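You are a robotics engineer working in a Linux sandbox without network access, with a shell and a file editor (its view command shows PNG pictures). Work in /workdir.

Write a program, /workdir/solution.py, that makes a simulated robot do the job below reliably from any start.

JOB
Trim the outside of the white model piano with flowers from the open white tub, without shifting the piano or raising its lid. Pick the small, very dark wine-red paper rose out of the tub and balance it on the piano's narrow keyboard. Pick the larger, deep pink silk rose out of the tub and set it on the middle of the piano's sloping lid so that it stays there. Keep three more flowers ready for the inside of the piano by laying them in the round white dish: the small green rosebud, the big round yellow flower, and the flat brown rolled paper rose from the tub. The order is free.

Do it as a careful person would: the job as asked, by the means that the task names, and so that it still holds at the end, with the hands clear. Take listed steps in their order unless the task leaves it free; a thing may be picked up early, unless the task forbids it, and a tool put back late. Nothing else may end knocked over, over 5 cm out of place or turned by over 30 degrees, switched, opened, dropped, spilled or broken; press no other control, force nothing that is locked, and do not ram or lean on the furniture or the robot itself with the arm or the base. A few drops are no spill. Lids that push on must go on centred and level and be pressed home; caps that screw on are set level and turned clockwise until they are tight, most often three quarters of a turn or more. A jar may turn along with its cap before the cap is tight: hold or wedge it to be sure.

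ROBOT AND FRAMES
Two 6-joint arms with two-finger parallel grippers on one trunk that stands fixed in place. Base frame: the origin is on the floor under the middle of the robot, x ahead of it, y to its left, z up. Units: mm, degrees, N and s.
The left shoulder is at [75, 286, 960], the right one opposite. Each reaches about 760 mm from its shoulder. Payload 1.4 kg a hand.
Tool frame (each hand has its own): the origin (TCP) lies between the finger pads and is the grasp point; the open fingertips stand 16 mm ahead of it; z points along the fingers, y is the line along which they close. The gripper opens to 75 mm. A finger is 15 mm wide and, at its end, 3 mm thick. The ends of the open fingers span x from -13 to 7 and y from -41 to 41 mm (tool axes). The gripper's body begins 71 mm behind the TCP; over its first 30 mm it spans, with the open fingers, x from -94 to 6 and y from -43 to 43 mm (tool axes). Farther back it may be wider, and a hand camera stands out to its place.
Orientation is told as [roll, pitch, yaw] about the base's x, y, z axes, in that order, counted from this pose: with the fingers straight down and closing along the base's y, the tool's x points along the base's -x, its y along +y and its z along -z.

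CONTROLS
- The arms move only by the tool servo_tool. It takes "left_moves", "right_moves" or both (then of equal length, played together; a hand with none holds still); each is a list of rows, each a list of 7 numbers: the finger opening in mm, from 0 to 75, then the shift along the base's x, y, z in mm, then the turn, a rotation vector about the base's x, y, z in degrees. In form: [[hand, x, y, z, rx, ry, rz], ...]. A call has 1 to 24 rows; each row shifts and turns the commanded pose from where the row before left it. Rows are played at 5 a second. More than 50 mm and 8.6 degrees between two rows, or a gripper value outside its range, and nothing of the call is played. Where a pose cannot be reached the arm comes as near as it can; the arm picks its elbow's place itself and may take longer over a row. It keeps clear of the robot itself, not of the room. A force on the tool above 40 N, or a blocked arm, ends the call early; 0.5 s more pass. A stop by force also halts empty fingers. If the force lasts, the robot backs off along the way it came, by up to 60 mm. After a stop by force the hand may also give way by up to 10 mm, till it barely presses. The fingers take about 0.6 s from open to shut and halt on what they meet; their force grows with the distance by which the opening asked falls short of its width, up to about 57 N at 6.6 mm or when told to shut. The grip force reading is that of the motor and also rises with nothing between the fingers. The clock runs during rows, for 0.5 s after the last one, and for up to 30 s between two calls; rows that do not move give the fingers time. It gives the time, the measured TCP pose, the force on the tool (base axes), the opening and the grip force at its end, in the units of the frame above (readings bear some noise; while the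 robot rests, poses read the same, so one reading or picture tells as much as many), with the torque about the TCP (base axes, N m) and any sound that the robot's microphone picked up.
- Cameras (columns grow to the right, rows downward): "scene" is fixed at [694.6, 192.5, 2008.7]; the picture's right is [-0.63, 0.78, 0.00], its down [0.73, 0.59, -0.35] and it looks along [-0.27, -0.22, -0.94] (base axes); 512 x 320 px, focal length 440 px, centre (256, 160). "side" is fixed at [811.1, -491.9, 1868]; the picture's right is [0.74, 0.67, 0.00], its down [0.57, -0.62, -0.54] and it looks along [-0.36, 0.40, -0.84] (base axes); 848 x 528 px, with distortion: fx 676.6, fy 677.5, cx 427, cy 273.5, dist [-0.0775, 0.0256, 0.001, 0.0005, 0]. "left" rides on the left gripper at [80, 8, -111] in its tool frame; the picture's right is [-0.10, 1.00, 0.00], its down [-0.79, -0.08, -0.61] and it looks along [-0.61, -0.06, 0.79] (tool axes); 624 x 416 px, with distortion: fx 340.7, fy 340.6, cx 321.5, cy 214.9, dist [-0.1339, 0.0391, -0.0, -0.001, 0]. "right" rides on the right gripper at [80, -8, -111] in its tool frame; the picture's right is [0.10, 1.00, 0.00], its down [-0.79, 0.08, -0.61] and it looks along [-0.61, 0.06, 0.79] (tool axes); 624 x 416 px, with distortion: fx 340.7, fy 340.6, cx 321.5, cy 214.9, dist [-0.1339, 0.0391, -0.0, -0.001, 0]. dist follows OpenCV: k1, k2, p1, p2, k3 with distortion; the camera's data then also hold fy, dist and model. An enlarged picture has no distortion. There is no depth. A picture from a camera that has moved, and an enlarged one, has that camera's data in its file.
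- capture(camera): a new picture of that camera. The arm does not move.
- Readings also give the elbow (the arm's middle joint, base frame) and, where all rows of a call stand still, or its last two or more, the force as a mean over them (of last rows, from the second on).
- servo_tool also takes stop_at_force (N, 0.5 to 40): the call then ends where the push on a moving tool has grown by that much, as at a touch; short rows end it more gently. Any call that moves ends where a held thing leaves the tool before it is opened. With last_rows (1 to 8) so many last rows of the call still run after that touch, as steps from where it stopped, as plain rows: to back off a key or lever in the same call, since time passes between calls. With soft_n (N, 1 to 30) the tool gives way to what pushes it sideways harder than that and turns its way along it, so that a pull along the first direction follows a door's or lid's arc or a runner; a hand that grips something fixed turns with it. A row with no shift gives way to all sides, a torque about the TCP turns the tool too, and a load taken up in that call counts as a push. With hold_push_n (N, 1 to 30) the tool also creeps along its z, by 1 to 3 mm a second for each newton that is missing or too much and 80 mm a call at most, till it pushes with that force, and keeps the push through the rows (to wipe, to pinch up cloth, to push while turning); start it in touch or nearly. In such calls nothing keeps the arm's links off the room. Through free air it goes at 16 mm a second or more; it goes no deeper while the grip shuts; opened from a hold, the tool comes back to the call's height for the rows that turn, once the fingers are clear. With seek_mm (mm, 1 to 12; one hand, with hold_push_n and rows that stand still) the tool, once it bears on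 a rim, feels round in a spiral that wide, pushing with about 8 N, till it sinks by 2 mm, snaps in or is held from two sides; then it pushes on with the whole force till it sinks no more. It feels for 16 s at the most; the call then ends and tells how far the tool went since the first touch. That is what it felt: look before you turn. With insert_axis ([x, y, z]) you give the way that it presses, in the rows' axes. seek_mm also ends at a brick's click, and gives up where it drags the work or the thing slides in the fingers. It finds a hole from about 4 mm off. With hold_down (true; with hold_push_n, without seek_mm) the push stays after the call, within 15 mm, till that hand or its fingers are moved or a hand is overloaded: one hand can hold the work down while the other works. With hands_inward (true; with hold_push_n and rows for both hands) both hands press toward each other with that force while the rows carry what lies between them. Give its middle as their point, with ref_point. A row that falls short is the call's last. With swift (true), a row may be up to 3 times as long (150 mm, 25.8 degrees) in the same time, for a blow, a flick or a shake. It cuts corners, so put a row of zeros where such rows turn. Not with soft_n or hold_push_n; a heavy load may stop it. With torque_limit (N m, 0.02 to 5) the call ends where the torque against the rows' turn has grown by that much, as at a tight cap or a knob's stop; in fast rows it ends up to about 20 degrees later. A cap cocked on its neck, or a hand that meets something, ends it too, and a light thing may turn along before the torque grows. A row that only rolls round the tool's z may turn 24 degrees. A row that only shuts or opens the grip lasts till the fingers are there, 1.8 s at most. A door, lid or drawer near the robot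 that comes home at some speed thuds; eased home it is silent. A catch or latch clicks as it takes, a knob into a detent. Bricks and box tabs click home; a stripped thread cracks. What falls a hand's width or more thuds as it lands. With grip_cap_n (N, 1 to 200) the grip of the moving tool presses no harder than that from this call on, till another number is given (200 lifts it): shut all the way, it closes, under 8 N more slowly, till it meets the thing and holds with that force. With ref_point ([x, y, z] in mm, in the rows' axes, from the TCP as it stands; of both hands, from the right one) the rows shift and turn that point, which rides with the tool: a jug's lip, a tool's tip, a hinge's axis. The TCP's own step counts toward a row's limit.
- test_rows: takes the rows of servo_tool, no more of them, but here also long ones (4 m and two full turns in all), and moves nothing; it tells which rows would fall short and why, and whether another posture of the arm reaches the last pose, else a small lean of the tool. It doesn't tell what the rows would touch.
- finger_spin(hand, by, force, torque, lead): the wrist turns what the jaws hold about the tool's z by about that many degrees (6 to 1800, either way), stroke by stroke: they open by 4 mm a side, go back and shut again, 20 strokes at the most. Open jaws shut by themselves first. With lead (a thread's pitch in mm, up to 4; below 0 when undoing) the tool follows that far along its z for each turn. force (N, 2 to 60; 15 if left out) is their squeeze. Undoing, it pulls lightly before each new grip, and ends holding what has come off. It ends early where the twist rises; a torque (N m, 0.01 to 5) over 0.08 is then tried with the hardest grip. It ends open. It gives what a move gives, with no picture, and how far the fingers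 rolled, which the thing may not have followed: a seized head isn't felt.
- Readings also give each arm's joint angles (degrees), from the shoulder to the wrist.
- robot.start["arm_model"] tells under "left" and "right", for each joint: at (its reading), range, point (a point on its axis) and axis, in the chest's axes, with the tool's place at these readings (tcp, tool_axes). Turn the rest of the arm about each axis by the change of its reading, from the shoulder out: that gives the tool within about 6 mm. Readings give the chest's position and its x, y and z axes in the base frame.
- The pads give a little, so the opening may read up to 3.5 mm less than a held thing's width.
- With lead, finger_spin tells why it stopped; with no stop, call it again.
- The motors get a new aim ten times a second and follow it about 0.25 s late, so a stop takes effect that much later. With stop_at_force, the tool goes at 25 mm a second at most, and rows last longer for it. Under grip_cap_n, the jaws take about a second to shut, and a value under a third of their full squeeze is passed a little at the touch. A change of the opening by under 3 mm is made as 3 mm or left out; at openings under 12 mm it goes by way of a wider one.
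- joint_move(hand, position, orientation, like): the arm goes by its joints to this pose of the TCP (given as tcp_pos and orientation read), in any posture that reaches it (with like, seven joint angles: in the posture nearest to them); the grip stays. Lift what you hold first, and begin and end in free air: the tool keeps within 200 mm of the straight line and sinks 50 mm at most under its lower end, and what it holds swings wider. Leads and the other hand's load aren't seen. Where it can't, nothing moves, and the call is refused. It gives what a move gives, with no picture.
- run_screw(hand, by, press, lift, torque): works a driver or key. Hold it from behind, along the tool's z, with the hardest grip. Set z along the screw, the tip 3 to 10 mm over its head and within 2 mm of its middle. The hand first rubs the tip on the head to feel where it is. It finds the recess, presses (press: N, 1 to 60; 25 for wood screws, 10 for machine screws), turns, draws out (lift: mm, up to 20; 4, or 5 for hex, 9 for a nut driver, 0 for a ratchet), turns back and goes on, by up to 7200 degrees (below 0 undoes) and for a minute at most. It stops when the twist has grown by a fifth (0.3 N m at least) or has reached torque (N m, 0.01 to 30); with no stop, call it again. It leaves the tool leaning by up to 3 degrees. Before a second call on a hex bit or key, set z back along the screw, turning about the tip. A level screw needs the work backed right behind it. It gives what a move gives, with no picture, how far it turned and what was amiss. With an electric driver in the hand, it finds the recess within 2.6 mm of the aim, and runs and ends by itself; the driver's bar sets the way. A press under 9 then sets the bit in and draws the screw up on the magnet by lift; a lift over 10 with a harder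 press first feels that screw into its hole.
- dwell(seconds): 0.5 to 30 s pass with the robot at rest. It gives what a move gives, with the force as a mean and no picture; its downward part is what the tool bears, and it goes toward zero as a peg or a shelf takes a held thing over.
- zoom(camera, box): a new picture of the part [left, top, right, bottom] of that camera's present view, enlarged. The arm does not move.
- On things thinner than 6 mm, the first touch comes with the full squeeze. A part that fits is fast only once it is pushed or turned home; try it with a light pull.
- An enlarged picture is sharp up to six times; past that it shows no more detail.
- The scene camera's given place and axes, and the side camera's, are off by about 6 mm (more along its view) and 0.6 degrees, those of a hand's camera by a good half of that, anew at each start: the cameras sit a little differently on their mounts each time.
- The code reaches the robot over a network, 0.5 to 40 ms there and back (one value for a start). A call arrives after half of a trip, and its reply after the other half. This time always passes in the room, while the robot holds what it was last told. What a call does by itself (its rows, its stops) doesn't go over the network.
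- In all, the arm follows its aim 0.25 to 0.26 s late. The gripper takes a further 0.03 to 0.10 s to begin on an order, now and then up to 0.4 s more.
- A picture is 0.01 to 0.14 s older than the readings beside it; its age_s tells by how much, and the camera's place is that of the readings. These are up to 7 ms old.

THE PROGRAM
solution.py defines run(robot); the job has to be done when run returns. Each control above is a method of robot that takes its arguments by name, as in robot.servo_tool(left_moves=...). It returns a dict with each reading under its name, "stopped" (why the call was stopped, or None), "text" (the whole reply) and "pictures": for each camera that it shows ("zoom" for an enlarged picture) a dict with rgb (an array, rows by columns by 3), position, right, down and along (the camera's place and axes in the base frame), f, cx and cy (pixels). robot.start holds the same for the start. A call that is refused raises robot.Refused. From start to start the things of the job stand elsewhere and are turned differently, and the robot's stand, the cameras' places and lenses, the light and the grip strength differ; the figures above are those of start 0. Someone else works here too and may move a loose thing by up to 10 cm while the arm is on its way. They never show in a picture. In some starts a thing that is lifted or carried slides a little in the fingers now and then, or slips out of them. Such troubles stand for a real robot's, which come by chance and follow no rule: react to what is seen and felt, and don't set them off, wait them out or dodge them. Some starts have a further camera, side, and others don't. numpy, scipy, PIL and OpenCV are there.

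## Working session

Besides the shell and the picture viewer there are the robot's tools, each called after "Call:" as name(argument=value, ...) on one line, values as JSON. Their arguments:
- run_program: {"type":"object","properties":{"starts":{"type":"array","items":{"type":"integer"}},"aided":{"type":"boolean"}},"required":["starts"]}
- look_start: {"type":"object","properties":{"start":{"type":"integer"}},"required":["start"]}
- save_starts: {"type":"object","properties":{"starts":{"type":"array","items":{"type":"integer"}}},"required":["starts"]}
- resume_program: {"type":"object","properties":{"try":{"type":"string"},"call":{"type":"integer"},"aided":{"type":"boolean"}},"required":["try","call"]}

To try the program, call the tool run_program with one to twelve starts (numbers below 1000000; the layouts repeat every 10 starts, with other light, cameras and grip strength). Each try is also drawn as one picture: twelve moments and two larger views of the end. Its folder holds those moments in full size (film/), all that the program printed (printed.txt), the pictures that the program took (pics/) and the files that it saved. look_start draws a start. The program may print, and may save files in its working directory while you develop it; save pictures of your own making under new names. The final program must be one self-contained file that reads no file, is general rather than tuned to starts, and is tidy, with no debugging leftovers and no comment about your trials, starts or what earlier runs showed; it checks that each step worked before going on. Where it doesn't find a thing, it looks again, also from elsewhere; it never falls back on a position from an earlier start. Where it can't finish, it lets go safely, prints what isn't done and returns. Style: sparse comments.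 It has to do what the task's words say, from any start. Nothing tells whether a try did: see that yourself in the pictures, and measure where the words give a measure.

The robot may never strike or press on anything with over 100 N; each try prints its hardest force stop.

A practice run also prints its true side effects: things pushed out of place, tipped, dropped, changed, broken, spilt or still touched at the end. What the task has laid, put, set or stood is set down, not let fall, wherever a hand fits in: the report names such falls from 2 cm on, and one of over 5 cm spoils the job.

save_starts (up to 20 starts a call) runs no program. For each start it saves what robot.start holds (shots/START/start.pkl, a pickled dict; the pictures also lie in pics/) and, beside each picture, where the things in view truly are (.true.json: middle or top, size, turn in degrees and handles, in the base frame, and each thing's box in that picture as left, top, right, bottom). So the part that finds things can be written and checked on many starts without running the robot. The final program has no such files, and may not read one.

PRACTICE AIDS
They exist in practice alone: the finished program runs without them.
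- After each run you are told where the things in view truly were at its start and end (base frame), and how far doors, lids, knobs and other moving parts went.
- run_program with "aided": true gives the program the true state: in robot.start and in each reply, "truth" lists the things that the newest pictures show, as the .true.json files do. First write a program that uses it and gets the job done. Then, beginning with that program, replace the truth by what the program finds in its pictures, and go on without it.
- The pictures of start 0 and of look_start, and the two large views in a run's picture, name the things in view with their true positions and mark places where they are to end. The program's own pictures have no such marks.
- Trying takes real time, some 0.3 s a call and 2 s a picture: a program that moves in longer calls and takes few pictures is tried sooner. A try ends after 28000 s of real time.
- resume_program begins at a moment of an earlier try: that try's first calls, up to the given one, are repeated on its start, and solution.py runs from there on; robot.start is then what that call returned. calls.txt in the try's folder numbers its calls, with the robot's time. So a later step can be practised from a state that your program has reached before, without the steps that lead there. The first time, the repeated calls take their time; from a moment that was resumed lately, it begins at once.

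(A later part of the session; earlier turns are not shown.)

```bash
cd /workdir && cat src/70_job.py
```

```text
def sharp_scene(robot, detail):
    """The scene camera's picture of the work area, pieced together from enlargements."""
    whole = View.of(robot.capture(camera="scene")["pictures"]["scene"])
    spots = Grid.over(*WORK_AREA, 20.0).spots(TABLE_GUESS + 40)
    gain = min(6.0, 1 / (detail * whole.scale(spots.mean(0))))
    image = cv2.resize(whole.rgb, None, fx=gain, fy=gain).astype(np.float32)
    view = View(image, whole.f * gain, (whole.centre + 0.5) * gain - 0.5, whole.pose)
    pixels, size = whole.project(spots[whole.sees(spots)]), np.ceil(whole.size / gain)
    for step in np.unique((pixels - pixels.min(0)) // (size - 4), axis=0):
        corner = np.clip(np.floor(pixels.min(0)) + step * (size - 4) - 2, 0, whole.size - size)
        tile = zoom(robot, "scene", [*corner, *(corner + size)])
        ratio = view.f / tile.f
        warp = np.c_[ratio * np.eye(2), view.centre - ratio * tile.centre]
        inner = cv2.warpAffine(np.pad(np.ones(tile.size[::-1] - 6, np.float32), 3), warp, view.size) > 0.99
        part = cv2.warpAffine(tile.rgb, warp, view.size, flags=cv2.INTER_CUBIC)[inner]
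        image[inner] = part * (image[inner].mean(0) / part.mean(0))
    return view


def at(point, *angles):
    return Pose(np.array(point, float), attitude(*angles))


class Survey:
    """Finds out where the cameras, the arms and the things on the table are."""
    PARK = {"right": at([200, -450, 1000], -30), "left": at([230, 450, 1000], 30)}
    LOOKOUTS = {
        "right": [at([350, -50, 960], 0), at([440, -60, 950], 25, 10, 10), at([360, 30, 940], 40, 10, -10),
                  at([480, -80, 950], -10, 25), at([400, 20, 935], 30, 30), at([370, -80, 930], -15, 15)],
        "left": [at([380, 200, 960], 0), at([470, 130, 960], -30, 10, 10), at([350, 60, 940], -40, 0, -10),
                 at([500, 200, 970], 10, 20), at([420, 60, 940], -10, 25), at([400, 160, 930], 15, 15)]}
    OVERLOOKS = {"right": [at([380, -110, 875], 20, -15), at([290, -130, 890], 10, -20), at([360, 0, 900], 35, 10)],
                 "left": [at([290, 110, 890], -30, -20), at([380, 190, 900], -10, -10), at([400, 50, 910], -40, 5)]}
    MIDDLE, RANGE = np.array([400.0, 30.0]), 330

    def __init__(self, robot):
        self.robot, self.calibration = robot, Calibration(TABLE_GUESS)
        self.arms = {hand: Arm(robot, hand, self.calibration) for hand in HANDS}
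        self.arms["left"].other, self.arms["right"].other = self.arms["right"], self.arms["left"]
        self.bench = Bench(TABLE_GUESS)
        self.planner = Planner(self.bench)
        self.scene = self.raw_scene = self.table_map = None
        self.lost = set()

    def calibrate(self):
        for hand, arm in self.arms.items():
            arm.go(self.PARK[hand])
        self.raw_scene = sharp_scene(self.robot, 0.62)
        self.table_map = TableMap(self.raw_scene, TABLE_GUESS)
        for hand, arm in self.arms.items():
            sights = []
            for pose in self.LOOKOUTS[hand]:
                if arm.reaches(pose):
                    arm.go(*[at([300, pose.p[1] * 2, 990], 0)] * (not sights), pose)
                    sights.append((arm.picture(), arm.q, arm.read))
            arm.go(at([300, arm.pose.p[1] * 2, 990], 0), self.PARK[hand])
            arm.mount = arm.mount.shifted(mount_error([view for view, _, _ in sights]))
            if sum(self.register(arm, replace(view, pose=arm.mount), q, read, 40) for view, q, read in sights) < 3:
                raise Trouble(f"the {hand} camera could not be located")
            trace("mount", arm.mount.p)
        self.calibration.fix_room()
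        self.bench.table = self.calibration.table
        self.scene = self.calibration.scene(self.raw_scene)
        self.table_map = TableMap(self.scene, self.bench.table)

    def register(self, arm, view, q, read, search):
        tool = read.moved(self.calibration.error(arm.hand, arm.chain, q, read))
        pixels = self.table_map.match(replace(view, pose=tool @ view.pose), search)
        if pixels is None:
            return False
        return self.calibration.update(arm.hand, arm.chain, q, read, view, self.raw_scene, *pixels)

    def look(self, arm):
        """A hand picture in the base frame; the table in it refines the arm's pose."""
        view = arm.picture()
        self.register(arm, view, arm.q, arm.read, 10)
        return replace(view, pose=arm.pose @ view.pose)

    def travel(self, arm, goal):
        corners = self.planner.route(arm, arm.pose, goal, arm.opening, insist=True)
        arm.go(*corners or [arm.pose.shifted(-70 * arm.pose.R[:, 2])], goal)

    def park(self):
        for hand, arm in self.arms.items():
            if norm(arm.pose.p - self.PARK[hand].p) > 30:
                self.travel(arm, self.PARK[hand])

    def views(self):
        """The scene camera's picture, then those of the hands from several places."""
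        yield self.scene
        for hand, arm in self.arms.items():
            for pose in self.OVERLOOKS[hand]:
                if arm.reaches(pose):
                    self.travel(arm, pose)
                    yield self.look(arm)
            self.park()

    def find_thing(self, view, thing):
        fits = [fit_outline(view, thing, self.bench.places[thing])] if thing in self.bench.places else []
        if not fits or fits[0][1] < 0.65:
            fits = [fit_outline(view, thing, guess) for guess in search_outline(view, thing, self.bench.table)]
        pose, fit = max(fits, key=lambda found: found[1])
        if fit >= 0.65:
            self.bench.places[thing] = pose
        return fit >= 0.65

    def flower_near(self, view, kind, near, reach):
        for radius in (reach, 8):
            blob = find_blob(view, kind, near, radius, self.bench.flowers.values())
            if blob is None:
                return None
            near = self.bench.resting(view, view.project(blob.mean(0)), kind.height / 2)
        sizes, axes = np.linalg.eigh(np.cov(blob[:, :2].T))
        radii = kind.radius * np.clip(np.sqrt(sizes / np.sqrt(sizes.prod())), 0.9, 1.12)
        return Flower(kind, near, axes * radii ** 2 @ axes.T) if norm(near[:2] - self.MIDDLE) < self.RANGE else None

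    def find_again(self, last):
        """A flower at about the place where it was last seen or put."""
        view = self.scene
        if not self.bench.shows(view.pose.p, last) and find_blob(view, last.kind, last.middle, 8) is not None:
            return last
        return self.flower_near(view, last.kind, last.middle, 14)

    def search(self, view, kind):
        places = [(self.bench.places[TUB].p + UP * 15, 100)] * (kind in (PINK, WINE, ROLLED))
        if view is self.scene:
            places.append((lifted(self.MIDDLE, self.bench.table + 15), self.RANGE))
        else:
            spots = Grid.over([270, -230], [680, 330], 100.0).spots(self.bench.table + 15)
            places += [(spot, 72) for spot in spots[view.sees(spots)]]
        return next(filter(None, (self.flower_near(view, kind, near, reach) for near, reach in places)), None)

    def keep(self, flower):
        if flower:
            self.bench.flowers[flower.kind] = flower
        return flower is not None

    def find_all(self):
        last, self.bench.flowers, things = self.bench.flowers, {}, [PIANO, TUB, DISH]
        for view in self.views():
            things = [thing for thing in things if not self.find_thing(view, thing)]
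            if not things:
                break
        else:
            raise Trouble(f"the {things[0].name} was not found")
        kinds = [kind for kind in KINDS if kind not in last or not self.keep(self.find_again(last[kind]))]
        for view in self.views():
            kinds = [kind for kind in kinds if not self.keep(self.search(view, kind))]
            if self.lost.issuperset(kinds):
                break
            trace("searching", [kind.name for kind in kinds])
        self.lost = set(kinds)
        self.park()

    def refresh(self):
        self.park()
        self.scene = self.calibration.scene(sharp_scene(self.robot, 0.9))
        self.find_all()

    def bare_spots(self):
        """Free spots of the table between the arms, the roomiest first."""
        grid = Grid.over([230, -160], [540, 260], 2.0)
        image, valid = self.scene.top_view(grid, self.bench.table, blur(self.scene.rgb, 1.5))
        level, spots = brightness(image, 1), lifted(grid.points(), self.bench.table)
        bare = valid & (norm(chroma(image, valid)) < 0.1) & (np.abs(level - np.median(level)) < 0.45)
        bare &= self.bench.ground(spots) == self.bench.table
        room = distance_transform_edt(np.pad(bare, 1))[1:-1, 1:-1] * grid.cell
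        while room.max() > 32:
            spot = spots[np.unravel_index(room.argmax(), room.shape)]
            room[norm(spots - spot) < 50] = 0
            yield spot


class Transfer:
    """Carries out a plan, looking and feeling on the way."""

    def __init__(self, survey, plan, slack):
        self.survey, self.bench, self.plan, self.slack = survey, survey.bench, plan, slack
        self.arm, self.kind = plan.arm, plan.flower.kind
        self.middle = self.picture = None
        self.aloft = False

    def check_place(self, view, thing):
        """Makes sure that a thing has not been moved, by the part of its outline that the hand does not hide."""
        arm, pose = self.arm, self.bench.places[thing]
        edge = arm.pose.local(pose(thing.outline)) - arm.mount.p
        x, y, _ = (arm.mount.p + edge * (16 - arm.mount.p[2]) / edge[:, 2:]).T
        hidden = (x < -75) | (x < 25) & (np.abs(y) < arm.opening / 2 + 14 - 0.9 * np.minimum(x, 0))
        shown = view.sees(pose(thing.outline), 10) & ~hidden & (edge[:, 2] > 0)
        if shown.mean() > 0.15:
            _, fit = fit_outline(view, thing, pose, shown)
            trace("  check", thing.name, round(shown.mean(), 2), round(fit, 2))
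            if fit < thing.LEAST_FIT:
                raise Trouble(f"the {thing.name} is no longer where it was")

    def check_flower(self):
        """Makes sure that the flower has not been moved, where the hand's camera can see it."""
        flower, view = self.plan.flower, self.survey.look(self.arm)
        if not (view.sees(flower.middle, 20) and self.bench.shows(view.pose.p, flower)):
            return
        blob = find_blob(view, self.kind, flower.middle, 8)
        trace("  sighted", None if blob is None else view.pose.R.T @ (blob.mean(0) - flower.middle))
        if blob is None or norm(blob.mean(0) - flower.middle) > self.slack:
            raise Trouble(f"the {self.kind.name} is no longer where it was")

    def grip(self):
        """A grip that stays loose is taken anew; tightening it on the flower could crush it."""
        arm, grasp, force = self.arm, self.plan.grasp, self.kind.squeeze
        for tries_left in (4, 3, 2, 1, 0):
            arm.settle(grasp.pose, 1.5, 3)
            firm = arm.shut(force)
            if not arm.holding:
                raise Trouble(f"the {self.kind.name} was missed")
            if firm or not tries_left:
                return
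            arm.release(grasp.opening)
            force *= 1.1

    def pick(self):
        arm, flower, grasp = self.arm, self.plan.flower, self.plan.grasp
        arm.set_opening(grasp.opening)
        arm.go(*self.plan.approach)
        self.check_flower()
        try:
            just_above = 16 - grasp.middle[2] + self.kind.height / 2 + 3
            for height, within in ((grasp.rise, 3), (just_above, 2.5), (8, 3), (0, 1.5)):
                pose = grasp.pose.shifted(UP * height)
                arm.go(pose, stride=8)
                arm.settle(pose, within, 5)
                self.check_flower()
                trace("pick", height, "off", arm.pose.p - pose.p)
            self.grip()
        except Trouble:
            arm.set_opening(grasp.opening)
            arm.go(grasp.hover, stride=8)
            raise
        del self.bench.flowers[self.kind]
        self.middle, self.aloft = arm.pose.local(flower.middle) * [1, 0, 1], True
        trace("@", self.kind.name, arm.pose(self.middle), "held", self.middle, arm.opening)

    def inspect(self):
        """Takes a picture, and notes how far the flower is seen or felt to have slid down in the fingers."""
        arm = self.arm
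        if not arm.holding:
            raise Trouble(f"the {self.kind.name} slipped out of the fingers")
        view = self.survey.look(arm)
        before, self.picture = self.picture, replace(view, pose=arm.mount)
        if before:
            shift, sure = shift_between(before, self.picture, self.middle, 0.42 * (arm.opening + 4))
            across, down = facing(before, self.middle).R[:, :2], -arm.pose.R[2]
            fall = across @ across.T @ down
            seen = shift @ fall / (fall @ fall) * (sure > 0.45)
            felt = np.sqrt(arm.width ** 2 - arm.opening ** 2) / 2 if arm.width - arm.opening > 1.4 else 0
            trace("@", self.kind.name, arm.pose(self.middle), "sure", round(sure, 2), "seen", round(seen, 1), "felt", round(felt, 1), "N", arm.squeeze, arm.opening)
            if max(seen, felt) > 1.5:
                self.middle, arm.width = self.middle + down * max(seen, felt), arm.opening
        return view

    def set_down(self, setting):
        """Lowers the flower in ever shorter steps and lets go just clear of its place, so that it is never pressed."""
        arm, site = self.arm, setting.site
        spot, on_keys = setting.pose(setting.middle), site.thing is PIANO and self.kind == WINE
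        heights = (17, 10.5, 6, 3.3, 1.5) if on_keys else (14, 7, 2.5)
        for height in heights:
            view = self.inspect()
            if on_keys and height > 10:
                piano, fit = fit_keys(view, self.bench.places[PIANO])
                trace("keys", self.bench.places[PIANO].local(piano.p), round(fit, 2))
                if fit < 0.4:
                    raise Trouble("the keyboard is not where it was")
                spot = setting.pose(setting.middle) + piano.p - self.bench.places[PIANO].p
            elif site.thing and height > 10:
                self.check_place(view, site.thing)
            middle = spot + UP * height + site.away * 0.45 * (height - heights[-1])
            pose = Pose(middle - setting.pose.R @ self.middle, setting.pose.R)
            arm.go(pose, stride=4)
            arm.settle(pose, 0.3 * height + (1.6 if on_keys else 2.2), 3)
            self.aloft = not arm.holding and self.aloft
            trace("place", height, "off", arm.pose.p - pose.p)
        self.bench.flowers[self.kind] = Flower(self.kind, spot, np.eye(2) * self.kind.radius ** 2)
        arm.release(setting.opening)
        arm.go(pose.shifted(UP * 8 + site.away * 4), setting.hover.shifted(site.away * 5), stride=6)

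    def give_up(self):
        """Returns a flower that is still held to where it came from, or else lowers it where it is."""
        arm, grasp, planner = self.arm, self.plan.grasp, self.survey.planner
        with suppress(Trouble):
            if arm.holding:
                corners = planner.route(arm, arm.pose, grasp.hover, arm.opening, self.kind, self.middle, insist=True)
                arm.go(*corners or self.plan.carry[::-1], grasp.hover)
                self.set_down(grasp)
        with suppress(Trouble):
            if arm.holding:
                spot = arm.pose(self.middle)
                ground = self.bench.ground(spot + CIRCLE * self.kind.radius).max()
                arm.go(arm.pose.shifted(UP * (ground + self.kind.height / 2 + 4 - spot[2])), stride=5)
        if arm.asked == 0:
            arm.release(grasp.opening)

    def run(self):
        self.pick()
        try:
            self.inspect()
            self.arm.go(self.plan.carry[0], stride=15)
            self.inspect()
            self.arm.go(*self.plan.carry[1:], self.plan.setting.hover)
            self.set_down(self.plan.setting)
        except Exception:
            self.give_up()
            raise
        finally:
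            if self.aloft:
                self.bench.upset.add(self.kind)


class Job:
    ORDER, TRIES = (PINK, ROLLED, GREEN, YELLOW, WINE), 9
    DISH_SLOTS = {YELLOW: (14, 0, 0), GREEN: (-15, 17.5, 0), ROLLED: (-15, -17.5, 0)}

    def __init__(self, robot):
        self.survey = Survey(robot)
        self.arms, self.bench, self.planner = self.survey.arms, self.survey.bench, self.survey.planner

    def is_done(self, kind):
        if kind not in self.bench.flowers:
            return False
        x, y, z = self.bench.places[PIANO if kind in (PINK, WINE) else DISH].local(self.bench.flowers[kind].middle)
        if kind == WINE:
            return abs(x) < 65 and -24 < y < 0 and z > Piano.KEYS
        if kind == PINK:
            return abs(x + 22) < 28 and abs(y - 124) < 26
        return np.hypot(x, y) < Dish.RADIUS - 0.9 * kind.radius

    def sites(self, kind):
        piano = self.bench.places[PIANO]
        if kind == WINE:
            return [Site(Pose(piano([x, -16, Piano.KEYS]), np.eye(3)), abs(x) / 30, PIANO, -piano.R[:, 1])
                    for x in (0, -15, -30)]
        if kind == PINK:
            spot = np.array([-21.0, 120.0])
            return [Site(self.bench.footing(piano(lifted(spot, PIANO.lid_height(spot)))), 0, PIANO)]
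        dish, sites = self.bench.places[DISH].p, []
        x, y, _ = dish - self.arms["right"].chain.points[0]
        slot = dish + turn([0, 0, np.degrees(np.arctan2(y, x))]) @ self.DISH_SLOTS[kind]
        base = 0.75 * kind.radius * CIRCLE
        others = [flower for other, flower in self.bench.flowers.items() if other != kind]
        for spot in Grid.over(dish[:2] - 30, dish[:2] + 31, 3.0).spots(dish[2] + Dish.FLOOR):
            gap = min([flower.distance(spot) - kind.radius for flower in others], default=99)
            rise = self.bench.ground(spot + base).max() - spot[2]
            if norm(spot - dish) < 30:
                cost = 0.3 * norm(spot - slot) + rise + 2 * np.exp(-gap / 2)
                sites.append(Site(Pose(spot + UP * rise, np.eye(3)), cost, DISH))
        return cheapest_first(sites)[:2]

    def direct_plan(self, flower, sites):
        hands = HANDS[::-1] if flower.kind == PINK else HANDS
        return next(filter(None, (self.planner.transfer(self.arms[hand], flower, sites) for hand in hands)), None)

    def plan(self, kind):
        """A transfer to the flower's place, or else to a free spot from which that can be done."""
        flower, sites = self.bench.flowers[kind], self.sites(kind)
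        plan = self.direct_plan(flower, sites)
        for spot in islice(self.survey.bare_spots(), 0 if plan else 4):
            if self.direct_plan(replace(flower, middle=spot + UP * kind.height / 2), sites):
                plan = self.direct_plan(flower, [Site(Pose(spot, np.eye(3)))])
            if plan:
                break
        if plan is None:
            raise Trouble(f"the {kind.name} cannot be reached")
        trace("PLAN", kind.name, plan.arm.hand, plan.grasp.lean, plan.grasp.opening, "bite", 16 - plan.grasp.middle[2], round(plan.grasp.cost, 1), round(plan.setting.cost, 1), plan.setting.site.foot.p)
        return plan

    def run(self):
        self.survey.calibrate()
        self.survey.find_all()
        tries = dict.fromkeys(self.ORDER, 0)
        while True:
            due = [kind for kind in self.ORDER
                   if kind in self.bench.flowers and not self.is_done(kind) and tries[kind] < self.TRIES]
            if not due:
                return
            kind = min(due, key=lambda kind: tries[kind] // 3)
            tries[kind] += 1
            try:
                Transfer(self.survey, self.plan(kind), 5 + min(tries[kind], 6)).run()
            except Trouble as trouble:
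                print(f"{trouble}; looking again")
            self.survey.refresh()


def trace(*words):
    print(*words)


def run(robot):
    job = Job(robot)
    try:
        job.run()
    except Exception as trouble:
        print(f"stopped: {trouble}")
        with suppress(Trouble, robot.Refused):
            job.survey.park()
    undone = [kind.name for kind in Job.ORDER if not job.is_done(kind)]
    print(f"not in place: {', '.join(undone)}" if undone else "all five flowers are in place")
```

```bash
cd /workdir && cat src/50_bench.py src/60_plan.py
```

```text
@dataclass(frozen=True)
class Kind:
    name: str
    hue: float
    radius: float
    height: float
    bite: float  # how far behind the fingertips its middle is held
    squeeze: float


PINK = Kind("pink silk rose", 17, 21.5, 30, 9, 3.2)
WINE = Kind("wine-red paper rose", 36, 14, 23, 6.5, 1.0)
YELLOW = Kind("yellow flower", 78, 21.5, 29, 9.5, 3.0)
GREEN = Kind("green rosebud", 91, 13, 26, 8, 2.3)
ROLLED = Kind("rolled paper rose", 74, 12, 15, 3, 2.0)
KINDS = (YELLOW, PINK, WINE, GREEN, ROLLED)


@dataclass
class Flower:
    kind: Kind
    middle: np.ndarray
    ellipse: np.ndarray

    def half_width(self, direction):
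        direction = direction[..., :2] / (norm(direction[..., :2])[..., None] + 1e-9)
        return np.sqrt(np.einsum("...i,ij,...j", direction, self.ellipse, direction))

    def distance(self, points):
        offset = points - self.middle
        return prism(norm(offset[..., :2]) - self.half_width(offset), offset[..., 2] - self.kind.height / 2)


def prism(side, top):
    """Distance from an upright body, given those from its side and from its top."""
    return np.hypot(np.maximum(side, 0), np.maximum(top, 0)) + np.minimum(np.maximum(side, top), 0)


def box_side(points, middle, half, radius=0.0):
    x, y = np.moveaxis(np.abs(points[..., :2] - middle) - half + radius, -1, 0)
    return prism(x, y) - radius


def rounded_box(half, radius):
    angles = np.radians([90 * quarter + a for quarter in range(4) for a in range(0, 91, 15)])
    corners = np.repeat([[1, 1], [-1, 1], [-1, -1], [1, -1]], 7, axis=0) * (np.array(half) - radius)
    points = corners + radius * np.c_[np.cos(angles), np.sin(angles)]
    return spread(np.vstack([points, points[:1]]), 2.0)


class Piano:
    """Frame: x along the keys to the lid's high side, y from the wall behind the keys to the tail."""
    name, YAWS, LEAST_FIT = "piano", 360, 0.25
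    KEYS, SLOPE = 61.0, 11.9
    LID = np.array([(-80.3, -4), (-73, -4), (-71, 0), (63, 0), (65, -4), (69.3, -4), (69.3, 40), (68, 48), (64, 55),
                    (55, 61), (43, 69), (36, 77), (32.5, 85), (31.5, 95), (31.5, 155), (30, 167), (26, 180),
                    (20, 190), (10, 200), (0, 204.5), (-12, 207), (-25, 208), (-40, 206.5), (-52, 203.5),
                    (-62, 198), (-70, 191), (-76, 182), (-79, 172), (-80.3, 160), (-80.3, -4)])
    BLACK_KEYS = [-71.2 + 6.78 * k for k in range(1, 21) if k % 7 in (1, 2, 4, 5, 6)]

    def __init__(self):
        edge = spread(self.LID, 2.0)
        self.outline = lifted(edge, self.lid_height(edge))
        self.grid = Grid.over([-200, -150], [200, 330], 1.0)
        inside = self.grid.fill(self.LID)
        self.side = distance_transform_edt(1 - inside) - distance_transform_edt(inside)

    def lid_height(self, points):
        return 113 + (np.clip(points[..., 0], -80, 70) + 21.7) * np.tan(np.radians(self.SLOPE))

    def lid_side(self, points):
        return sample(self.side, self.grid.index(points)[..., ::-1])

    def ground(self, points):
        keys = np.where(box_side(points, [0, -12], [76, 13.5]) < 0, self.KEYS, 0)
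        return np.where(self.lid_side(points) < 0, self.lid_height(points), keys)

    def distance(self, points):
        z = points[..., 2]
        over_lid = z - self.lid_height(points)
        return np.min([prism(self.lid_side(points), over_lid),
                       prism(box_side(points, [0, -12], [76, 13.5]), z - self.KEYS),
                       prism(box_side(np.abs(points) * [1, -1, 1], [74.5, -12], [2, 16]), z - 85)
                       + 99 * (points[..., 1] > 4),
                       prism(box_side(points, [44, 38], [27, 36]), over_lid - 4),
                       prism(box_side(points, [2, 178], [21, 29]), over_lid - 4),
                       *(prism(box_side(points, [-73, y], [23, 13]), over_lid - 5) for y in (41, 133))], axis=0)


class Tub:
    name, YAWS = "tub", 180
    FLOOR, RIM, HALF = 3.0, 58.0, np.array([104.0, 68.0])
    outline = lifted(rounded_box(HALF, 28), RIM)

    def side(self, points):
        return box_side(points, [0, 0], self.HALF, 28)

    def ground(self, points):
        return np.where(self.side(points) < 0, self.FLOOR, 0)

    def distance(self, points):
        side, z = self.side(points), points[..., 2]
        wall = np.maximum(side, -side - np.interp(z, [0, self.RIM], [8.5, 5]))
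        return np.minimum(prism(wall, z - self.RIM), prism(side, z - self.FLOOR))


class Dish:
    name, YAWS, LEAST_FIT = "dish", 1, 0.6
    FLOOR, RIM, FLAT, RADIUS = 8.0, 24.0, 32.0, 55.0
    outline = lifted(rounded_box([RADIUS, RADIUS], RADIUS - 0.01), RIM)

    def ground(self, points):
        return np.interp(norm(points[..., :2]), [self.FLAT, self.RADIUS], [self.FLOOR, self.RIM], right=0)

    def distance(self, points):
        out, z = norm(points[..., :2]), points[..., 2]
        slope = np.arctan2(self.RIM - self.FLOOR, self.RADIUS - self.FLAT)
        wall = (z - self.FLOOR) * np.cos(slope) - (out - self.FLAT) * np.sin(slope)
        return np.maximum(np.minimum(z - self.FLOOR, wall), prism(out - self.RADIUS, z - self.RIM))


PIANO, TUB, DISH = Piano(), Tub(), Dish()


class Bench:
    """What is known to stand on the table."""

    def __init__(self, table):
        self.table, self.places, self.flowers = table, {}, {}
        self.upset = set()

    def ground(self, points):
        heights = [thing.ground(pose.local(points)) for thing, pose in self.places.items()]
        return self.table + np.max([np.zeros(points.shape[:-1]), *heights], axis=0)

    def distance(self, points, without=None):
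        return np.min([points[..., 2] - self.table,
                       *(thing.distance(pose.local(points)) for thing, pose in self.places.items()),
                       *(flower.distance(points) for kind, flower in self.flowers.items() if kind != without)], axis=0)

    def footing(self, spot):
        """The pose of a thing's foot that stands at this spot."""
        piano = self.places[PIANO]
        on_lid = PIANO.lid_side(piano.local([spot]))[0] < 0 and spot[2] > piano.p[2] + Piano.KEYS
        return Pose(spot, turn(-piano.R[:, 1] * Piano.SLOPE * on_lid))

    def shows(self, eye, flower):
        """Whether nothing that is known hides any part of the flower from this point."""
        radius, length = flower.kind.radius, norm(eye - flower.middle)
        run = np.arange(radius, min(length, 220), 4.0)
        line = flower.middle + (eye - flower.middle) * run[:, None] / length
        needed = np.where(run < 2.5 * radius, 0.4 * flower.kind.height, radius * (1 - run / length) + 5)
        return (self.distance(line, flower.kind) > needed).all()

    def resting(self, view, pixel, height):
        """The farthest unhidden point on a line of sight that lies that high above its ground."""
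        line = view.hit(pixel, self.table + height + np.arange(135, -0.01, -0.5)[:, None])
        below = line[:, 2] - height < self.ground(line) + 0.26
        entries = np.flatnonzero(below & ~np.r_[False, below[:-1]])
        unhidden = np.minimum.accumulate(self.distance(line))[entries] > -3
        return line[entries[max(unhidden.sum() - 1, 0)]]


@lru_cache
def hand_shape(hand, opening):
    """Points on the gripper in the tool's frame, and the share of the usual margin that each can do without."""
    points = []
    for z in (16, 12, 7, 1, -6, -14, -22, -30, -38, -46, -54):
        front = np.interp(z, [-54, -48, -38, -27, 16], [-96, -73, -53, -43, -5])
        thickness = np.interp(z, [-54, -35, -10, 16], [19, 16, 7.5, 3])
        points += [(x, side * (opening / 2 + t), z) for x in np.linspace(front, 6.5, int((6.5 - front) / 9) + 2)
                   for side in (-1, 1) for t in (0, thickness)]
    points += [(x, y, z) for x in (-96, -62, -28, 7) for y in np.linspace(-44, 44, 7) for z in (-56, -78, -101)]
    middle = 8 if hand == "left" else -8
    camera = spread([(-15, -117), (71, -117), (88.5, -104), (101, -123), (84, -138)], 9.0)
    points += [(x, middle + y, z) for x, z in camera for y in (-15, 0, 15)]
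    points = np.array(points, float)
    return points, np.interp(points[:, 2], [-10, 12], [0, 4])


@dataclass
class Site:
    """Where a flower is to stand: its foot's pose, on what, and the side from which it comes in."""
    foot: Pose
    cost: float = 0.0
    thing: object = None
    away: np.ndarray = field(default_factory=lambda: np.zeros(3))


@dataclass
class Hold:
    """A way to have the hand at a flower; middle is the flower's middle in the tool's frame."""
    cost: float
    pose: Pose
    lean: tuple
    opening: int
    middle: np.ndarray
    width: float
    site: Site
    rise: float = HOVER

    @property
    def hover(self):
        return self.pose.shifted(UP * self.rise + self.site.away * 10)


@dataclass
class Plan:
    """A transfer of one flower, with the corners of the way to it and of the way with it."""
    arm: Arm
    flower: Flower
    grasp: Hold
    setting: Hold
    approach: list = None
    carry: list = None

    @property
    def cost(self):
        tilt, roll = self.grasp.lean
        return self.grasp.cost + self.setting.cost + 0.05 * tilt + 0.1 * abs(roll)


def cheapest_first(options):
    return sorted(options, key=lambda option: option.cost)


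class Planner:
    MARGIN = 3.5
    LEANS = [(tilt, roll) for tilt in range(0, 46, 5) for roll in (0, -6, 6, -12, 12)]

    def __init__(self, bench):
        self.bench = bench

    def room(self, arm, poses, opening, kind=None):
        points, spare = hand_shape(arm.hand, round(opening))
        return (self.bench.distance(np.array([pose(points) for pose in poses]), kind) + spare).min(1)

    def holds(self, arm, flower, lean, middle, site):
        """The best hold for each heading that has room."""
        kind, (x, y, _), found = flower.kind, flower.middle - arm.chain.points[0], []
        slant = kind.height * abs(np.sin(np.radians(lean[1])))
        # A flower on its side is held across its bloom, which is its long way.
        width_cost = -0.4 if kind in self.bench.upset else 0.15
        for swing in range(-60, 61, 10):
            axes = attitude(np.degrees(np.arctan2(y, x)) + swing, *lean)
            width, options = 2 * flower.half_width(axes[:, 1]), []
            axes = site.foot.R @ axes
            pose = Pose(flower.middle - axes @ middle, axes)
            base_cost = site.cost + 0.02 * abs(swing) + width_cost * (width - 2 * kind.radius)
            for gap, gap_cost in ((7.5, 0), (4, 2)):
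                opening = int(min(width + 2 * gap + slant, FULL_OPENING))
                room = self.room(arm, [pose.shifted(UP * 2 * bool(site.thing))], opening, kind)[0]
                if room > self.MARGIN:
                    cost = base_cost + gap_cost + 40 * np.exp(-room / 2.5)
                    options.append(Hold(cost, pose, lean, opening, middle, width, site))
                if room > 7:
                    break
            found += cheapest_first(options)[:1]
        return found

    def in_sight(self, arm, flower, hold):
        """The hold, begun from high enough for the hand's camera to see the whole flower."""
        eye = hold.pose(arm.mount.p)
        for rise in np.arange(HOVER, 90, 6):
            if self.bench.shows(eye + UP * rise, flower):
                return replace(hold, rise=rise, cost=hold.cost + 0.04 * (rise - HOVER))
        return replace(hold, cost=hold.cost + 3)

    def best_in_reach(self, arm, holds):
        found = []
        for hold in cheapest_first(holds):
            if all(hold.cost < other.cost for other in found) and arm.reaches(hold.pose) and arm.reaches(hold.hover, 2):
                found.append(replace(hold, cost=hold.cost + 0.12 * max(0, 60 - arm.joints(hold.pose)[2])))
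        return cheapest_first(found)[0] if found else None

    def transfer(self, arm, flower, sites):
        """The best plan by which this arm takes a flower and sets it down, as it stood, at one of the sites."""
        kind, plans = flower.kind, []
        origin = Site(self.bench.footing(flower.middle - UP * kind.height / 2))
        deepest = kind.bite + 2 * (kind in self.bench.upset)
        for lean, shortfall in product(self.LEANS, (0, 2, 4) if kind in self.bench.upset else (0, 2)):
            middle = np.array([0.5, 0, 16 - deepest + shortfall])
            grasps = self.holds(arm, flower, lean, middle, replace(origin, cost=1.5 * shortfall))
            grasp = self.best_in_reach(arm, [self.in_sight(arm, flower, hold) for hold in grasps])
            if grasp is None:
                continue
            settings = []
            for site in sites:
                placed_flower = Flower(kind, site.foot(UP * kind.height / 2), np.eye(2) * (grasp.width / 2) ** 2)
                settings += self.holds(arm, placed_flower, lean, middle, site)
            setting = self.best_in_reach(arm, settings)
            if setting:
                plans.append(Plan(arm, flower, grasp, setting))
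        for plan in cheapest_first(plans):
            grasp, setting = plan.grasp, plan.setting
            plan.approach = self.route(arm, arm.pose, grasp.hover, grasp.opening)
            plan.carry = self.carry(arm, kind, grasp, setting)
            if plan.approach and plan.carry and arm.admits([*plan.approach, grasp.hover, grasp.pose.shifted(-8 * UP),
                                                            *plan.carry, setting.hover, setting.pose.shifted(-8 * UP)]):
                return plan
        return None

    def carry(self, arm, kind, grasp, setting):
        """From the tub to the piano the way leads over open table, not over the gap between the two."""
        start, goal, load = grasp.pose, setting.hover, (grasp.width, kind, grasp.middle)
        if setting.site.thing is PIANO and TUB.side(self.bench.places[TUB].local(start.p)) < 0:
            front = Pose(self.bench.places[PIANO]([40, -115, 80]), start.moved(start.step_to(goal) / 2).R)
            first = self.route(arm, start, front, *load)
            second = self.route(arm, front, goal, *load, margin=8 if kind == WINE else 14)
            if first and second:
                return first + second
        return self.route(arm, start, goal, *load)

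    def route(self, arm, start, goal, opening, kind=None, load=None, insist=False, margin=14):
        """The corners of a low way up, over and down; load is a held flower's middle in the tool's frame."""

        def room(poses):
            space = self.room(arm, poses, opening, kind)
            if load is not None:
                space = np.minimum(space, self.bench.distance(np.array([p(load) for p in poses]), kind) - kind.radius)
            return space.min()

        def raised(pose, z):
            outward = np.cross(pose.p - arm.chain.points[0], UP)
            for lean in range(0, 25, 6):
                corner = Pose(lifted(pose.p, max(z, pose.p[2])), turn(outward / norm(outward) * lean) @ pose.R)
                if arm.reaches(corner):
                    return corner
            return None

        def early_descent(over):
            """A flower is brought down as soon as the way is free, so that it cannot fall far."""
            for corner in over:
                low = Pose(lifted(corner.p, goal.p[2]), corner.R)
                way = between(corner, low, 10) + between(low, goal, 10)
                if room(way) > min(margin, room([goal]) - 0.5) and all(arm.reaches(pose, 1.5) for pose in way[::4]):
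                    return [corner, low]
            return over[-1:]

        best = (-np.inf, None)
        for z in np.arange(50, 240, 10) + self.bench.table:
            up, down = raised(start, z), raised(goal, z)
            if up is None or down is None:
                continue
            over, legs = [up, *between(up, down, 10)], between(start, up, 10) + between(down, goal, 10)
            slack = min(room(over) - margin, room(legs) - min(room([start, goal]), 6) + 0.5)
            if slack > (best[0] if insist else 0) and all(arm.reaches(pose, 1.5) for pose in over[::4]):
                if slack > 0:
                    return [up, *early_descent(over)] if load is not None and z > goal.p[2] + 10 else [up, down]
                best = (slack, [up, down])
        return best[1]
```

```bash
cd /workdir && cat src/10_base.py; cat ex28.py; cat variants.txt; cat pollv.py; ls runs | tail -20
```

```text
"""Trims the model piano with two roses and lays three more flowers in the dish.

The hand cameras are located by matching the table's grain against a top view from the scene
camera, which corrects the arms' readings. Units are mm and degrees, in the base frame.
"""
from contextlib import suppress
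from dataclasses import dataclass, field, replace
from functools import lru_cache
from itertools import islice, product

import cv2
import numpy as np
from scipy.ndimage import distance_transform_edt, map_coordinates
from scipy.optimize import least_squares
from scipy.spatial.transform import Rotation

UP = np.array([0.0, 0.0, 1.0])
CIRCLE = np.array([[np.cos(a), np.sin(a), 0] for a in np.radians(range(0, 360, 30))])
FINGERS_DOWN = np.diag([-1.0, 1.0, -1.0])
HANDS = ("right", "left")
FULL_OPENING = 75
HOVER = 35.0
TABLE_GUESS = 760.0
WORK_AREA = np.array([[150.0, -350.0], [830.0, 430.0]])


class Trouble(Exception):
    """A step did not work."""


def norm(v):
    return np.linalg.norm(v, axis=-1)


def turn(vector):
    return Rotation.from_rotvec(vector, degrees=True).as_matrix()


def turn_vector(matrix):
    return Rotation.from_matrix(matrix).as_rotvec(degrees=True)


def attitude(yaw, tilt=0.0, roll=0.0):
    """Tool axes with the fingertips swung forward by tilt, heading along yaw."""
    return turn([0, 0, yaw]) @ turn([0, -tilt, 0]) @ turn([roll, 0, 0]) @ FINGERS_DOWN


def lifted(xy, z):
    xy = np.asarray(xy, float)[..., :2]
    return np.concatenate([xy, np.broadcast_to(z, xy.shape[:-1])[..., None]], -1)


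def blur(image, sigma):
    return cv2.GaussianBlur(image, (0, 0), sigma)


@dataclass
class Pose:
    p: np.ndarray
    R: np.ndarray

    def __call__(self, points):
        return np.asarray(points, float) @ self.R.T + self.p

    def __matmul__(self, other):
        return Pose(self(other.p), self.R @ other.R)

    def local(self, points):
        return (np.asarray(points, float) - self.p) @ self.R

    def inverse(self):
        return Pose(-self.p @ self.R, self.R.T)

    def shifted(self, shift):
        return Pose(self.p + shift, self.R)

    def moved(self, step):
        return Pose(self.p + step[:3], turn(step[3:]) @ self.R)

    def step_to(self, other):
        return np.r_[other.p - self.p, turn_vector(other.R @ self.R.T)]


@dataclass
class View:
    """A picture without distortion, with the pose of its camera."""
    rgb: np.ndarray
    f: float
    centre: np.ndarray
    pose: Pose

    @staticmethod
    def of(picture):
        axes = Rotation.from_matrix(np.array([picture[k] for k in ("right", "down", "along")]).T)
        return View(picture["rgb"], picture["f"], np.array([picture["cx"], picture["cy"]]) - 0.5,
                    Pose(np.array(picture["position"], float), axes.as_matrix()))

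    @property
    def size(self):
        return np.array(self.rgb.shape[1::-1])

    def project(self, points):
        q = self.pose.local(points)
        return self.f * q[..., :2] / np.maximum(q[..., 2:], 1.0) + self.centre

    def sees(self, points, margin=0):
        uv = self.project(points)
        return ((uv >= margin) & (uv <= self.size - 1 - margin)).all(-1)

    def rays(self, uv):
        return lifted((np.asarray(uv) - self.centre) / self.f, 1.0) @ self.pose.R.T

    def hit(self, uv, z):
        rays = self.rays(uv)
        return self.pose.p + rays * ((z - self.pose.p[2]) / np.minimum(rays[..., 2:], -1e-3))

    def scale(self, point):
        """Pixels per mm at a point."""
        return self.f / self.pose.local(point)[..., 2]

    def top_view(self, grid, z, image=None):
        """The picture laid on the level z, and where that is valid."""
        image = self.rgb if image is None else image
        lens = np.array([[self.f, 0, self.centre[0]], [0, self.f, self.centre[1]], [0, 0, 1]])
        plane = np.c_[[0, grid.cell, 0], [grid.cell, 0, 0], lifted(grid.origin, z) - self.pose.p]
        warp = lens @ self.pose.R.T @ plane
        how = dict(dsize=grid.shape[::-1], flags=cv2.INTER_LINEAR | cv2.WARP_INVERSE_MAP)
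        valid = cv2.warpPerspective(np.full(image.shape[:2], 255, np.uint8), warp, **how) == 255
        rows, cols = np.ogrid[:grid.shape[0], :grid.shape[1]]
        valid &= warp[2, 0] * cols + warp[2, 1] * rows + warp[2, 2] > 0
        return cv2.warpPerspective(image, warp, **how), valid


@dataclass
class Grid:
    """A raster on a level: rows run along x, columns along y."""
    origin: np.ndarray
    shape: tuple
    cell: float

    @staticmethod
    def over(low, high, cell):
        low = np.asarray(low, float)
        return Grid(low, tuple(int(n) for n in np.ceil((high - low) / cell)), cell)

    def index(self, points):
        return (np.asarray(points)[..., :2] - self.origin) / self.cell

    def point(self, index):
        return self.origin + np.asarray(index) * self.cell

    def points(self):
        return self.point(np.moveaxis(np.indices(self.shape), 0, -1))

    def spots(self, z):
        return lifted(self.points().reshape(-1, 2), z)

    def fill(self, outline):
        mask = np.zeros(self.shape, np.uint8)
        cv2.fillPoly(mask, [np.int32(self.index(outline)[:, ::-1] * 16)], 1, shift=4)
        return mask


def sample(image, uv):
    return map_coordinates(image, [uv[..., 1], uv[..., 0]], order=1, mode="nearest")


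def spread(corners, spacing):
    """Evenly spaced points along a polyline."""
    corners = np.asarray(corners, float)
    run = np.r_[0, np.cumsum(norm(np.diff(corners, axis=0)))]
    return np.stack([np.interp(np.arange(0, run[-1], spacing), run, c) for c in corners.T], -1)


def contrast(image, uv, offset):
    """How much brighter the picture is on one side of a chain of pixels than on the other."""
    along = np.gradient(uv, axis=-2)
    across = along[..., ::-1] * [1, -1] * offset / norm(along)[..., None]
    return sample(image, uv + across) - sample(image, uv - across)


def best_of(score, middle, reach, step):
    """Maximises a score, which takes rows of parameters, on a grid and then on finer ones."""
    middle, reach, step = (np.array(v, float) for v in (middle, reach, step))
    for _ in range(6):
        axes = [np.arange(-n, n + 1) * s for n, s in zip(np.round(reach / step), step)]
        tries = middle + np.stack(np.meshgrid(*axes), -1).reshape(-1, len(axes))
        scores = np.concatenate([score(part) for part in np.array_split(tries, len(tries) // 500 + 1)])
        middle, reach, step = tries[scores.argmax()], np.minimum(reach, step), step / 2
    return middle, scores.max()


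import numpy as np,time,pickle
def run(robot):
    V=eval(open('/workdir/variants.txt').read());h=V['hand'];S=[];e=[5.]
    def mv(rows,cap=None,o=0):
        e[0]*=-1
        return robot.servo_tool(**{h+'_moves':[[float(x),0,0,0,0,0,0] for x in rows],**({'left_moves':[[53.,0,0,e[0],0,0,0]]*len(rows)} if o else {})},**({'grip_cap_n':cap} if cap else {}))
    for st,to,cap,n in V['runs']:
        mv([st+6],200);mv([st+3]);mv([st]);a=robot.dwell(seconds=0.5);r=mv([to],cap,1);seq=[];t0=time.time()
        for i in range(n):
            p=robot.capture(camera=h)['pictures'][h]
            seq.append((p.get('age_s'),p['rgb'][100:330,200:450].copy()));time.sleep(V['dt'])
        d=robot.dwell(seconds=0.5);print(a[h+'_opening'],round(r['clock']-a['clock'],1),r[h+'_opening'],r[h+'_gripper_force'],r['stopped'],round(d['clock']-r['clock'],1),d[h+'_opening'],d[h+'_gripper_force'],round(time.time()-t0))
        S.append((a[h+'_opening'],r[h+'_opening'],d[h+'_opening'],seq))
        mv([round(d[h+'_opening'])+4],1)
    pickle.dump(S,open('poll.pkl','wb'))
dict(hand='right',dt=0.02,runs=[(29,26,200,30),(29,26,200,30),(29,25,200,30),(29,26,200,30)])
import pickle,sys,glob,numpy as np,cv2
np.set_printoptions(linewidth=250)
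r=sorted(glob.glob(f'runs/{sys.argv[1]}*'))[0]
S=pickle.load(open(r+'/poll.pkl','rb'))
for a,t,e,seq in S:
    out=[]
    for _,age,im in seq:
        g=im[30:42].astype(float).mean((0,2));th=(g[175:189].mean()+g.min())/2
        k=185
        while g[k]>th:k-=1
        out.append(k+(th-g[k])/(g[k+1]-g[k]))
    out=np.array(out);print(a,e,np.round(e+(out-out[-3:].mean())*0.87,1))
119_start126
119_start127
119_start128
119_start129
120_start124
121_start124
122_start31
123_start31
124_start31
125_start127
126_start127
127_start127
128_start127
130_start127
131_start127
132_start127
133_start127
134_start31
135_start31
136_start31
```

```bash
cd /workdir && ls runs/119_start124 runs/136_start31; cat grips.py; cat runs/119_start124/printed.txt; sed -n 210,232p runs/119_start124/calls.txt | cut -c1-260; ls runs | wc -l
```

```text
runs/119_start124:
calls.txt
film
film.png
pics
printed.txt
solution.py

runs/136_start31:
calls.txt
film
film.png
pics
poll.pkl
printed.txt
solution.py
import pickle,sys,glob,re,numpy as np
from main import *
np.set_printoptions(suppress=True,precision=1,linewidth=200)
for pat in sys.argv[1:]:
  for r in sorted(glob.glob(f'runs/{pat}*')):
    try: T=open(r+'/trace.txt').read().split('\n');s,log=pickle.load(open(r+'/log.pkl','rb'))
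    except Exception: continue
    kind=None
    def wine(i):
        while i>0:
            for x in log[i][2].get('truth',[]):
                if 'wine' in x['name']: return x
            i-=1
    for l in T:
        w=l.split()
        if len(w)<2 or not w[0].isdigit(): continue
        if w[1]=='PLAN': kind=w[2][:4];hand='left' if ' left ' in l else 'right';lean=re.search(r'\(.*?\)',l).group(0);sg=[];first=True
        if w[1]=='sighted' and 'None' not in l: sg.append(float(re.findall(r'-?\d+\.\d*',l)[0]))
        if w[1]=='pick': off=np.array(re.findall(r'-?\d+\.\d*',l.split('off')[1]),float)
        if w[1]=='grip' and kind=='wine':
            n=int(w[0])-1;m=n
            while log[m][0]=='servo_tool' and log[m][1][hand+'_moves'][-1][0]==0: m-=1
            a,b=wine(m),wine(n)
            if a['centre'][2]>780 or (first and a['tilt']>5): continue
            R=Rotation.from_euler('xyz',log[n][2][hand+'_orientation'],degrees=True).as_matrix()@FINGERS_DOWN
            d=np.subtract(b['centre'],a['centre'])@R
            print(r[5:].replace('start',''),'' if first else '  again',lean,'yaw',int(log[n][2][hand+'_orientation'][2]),'sighted',sg[:2],'off',off@R,'moved',d,'tilt',a['tilt'],b['tilt'],'dyaw',int(b['yaw']-a['yaw']),w[2],w[3]);first=False
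all five flowers are in place
210 302.9 s zoom
211 304.2 s servo_tool
212 304.3 s zoom
213 305.7 s servo_tool
214 305.7 s zoom
215 308.4 s servo_tool
216 310.3 s servo_tool
217 312.3 s servo_tool
218 315.4 s servo_tool
219 317.3 s servo_tool
220 317.3 s zoom
221 319.5 s servo_tool
222 319.6 s zoom
223 323.4 s servo_tool
224 323.4 s zoom
225 325.9 s servo_tool
226 326.0 s zoom
227 327.7 s servo_tool
228 327.8 s zoom
229 329.0 s servo_tool
230 329.1 s zoom
231 330.4 s servo_tool
232 330.4 s zoom
199
```

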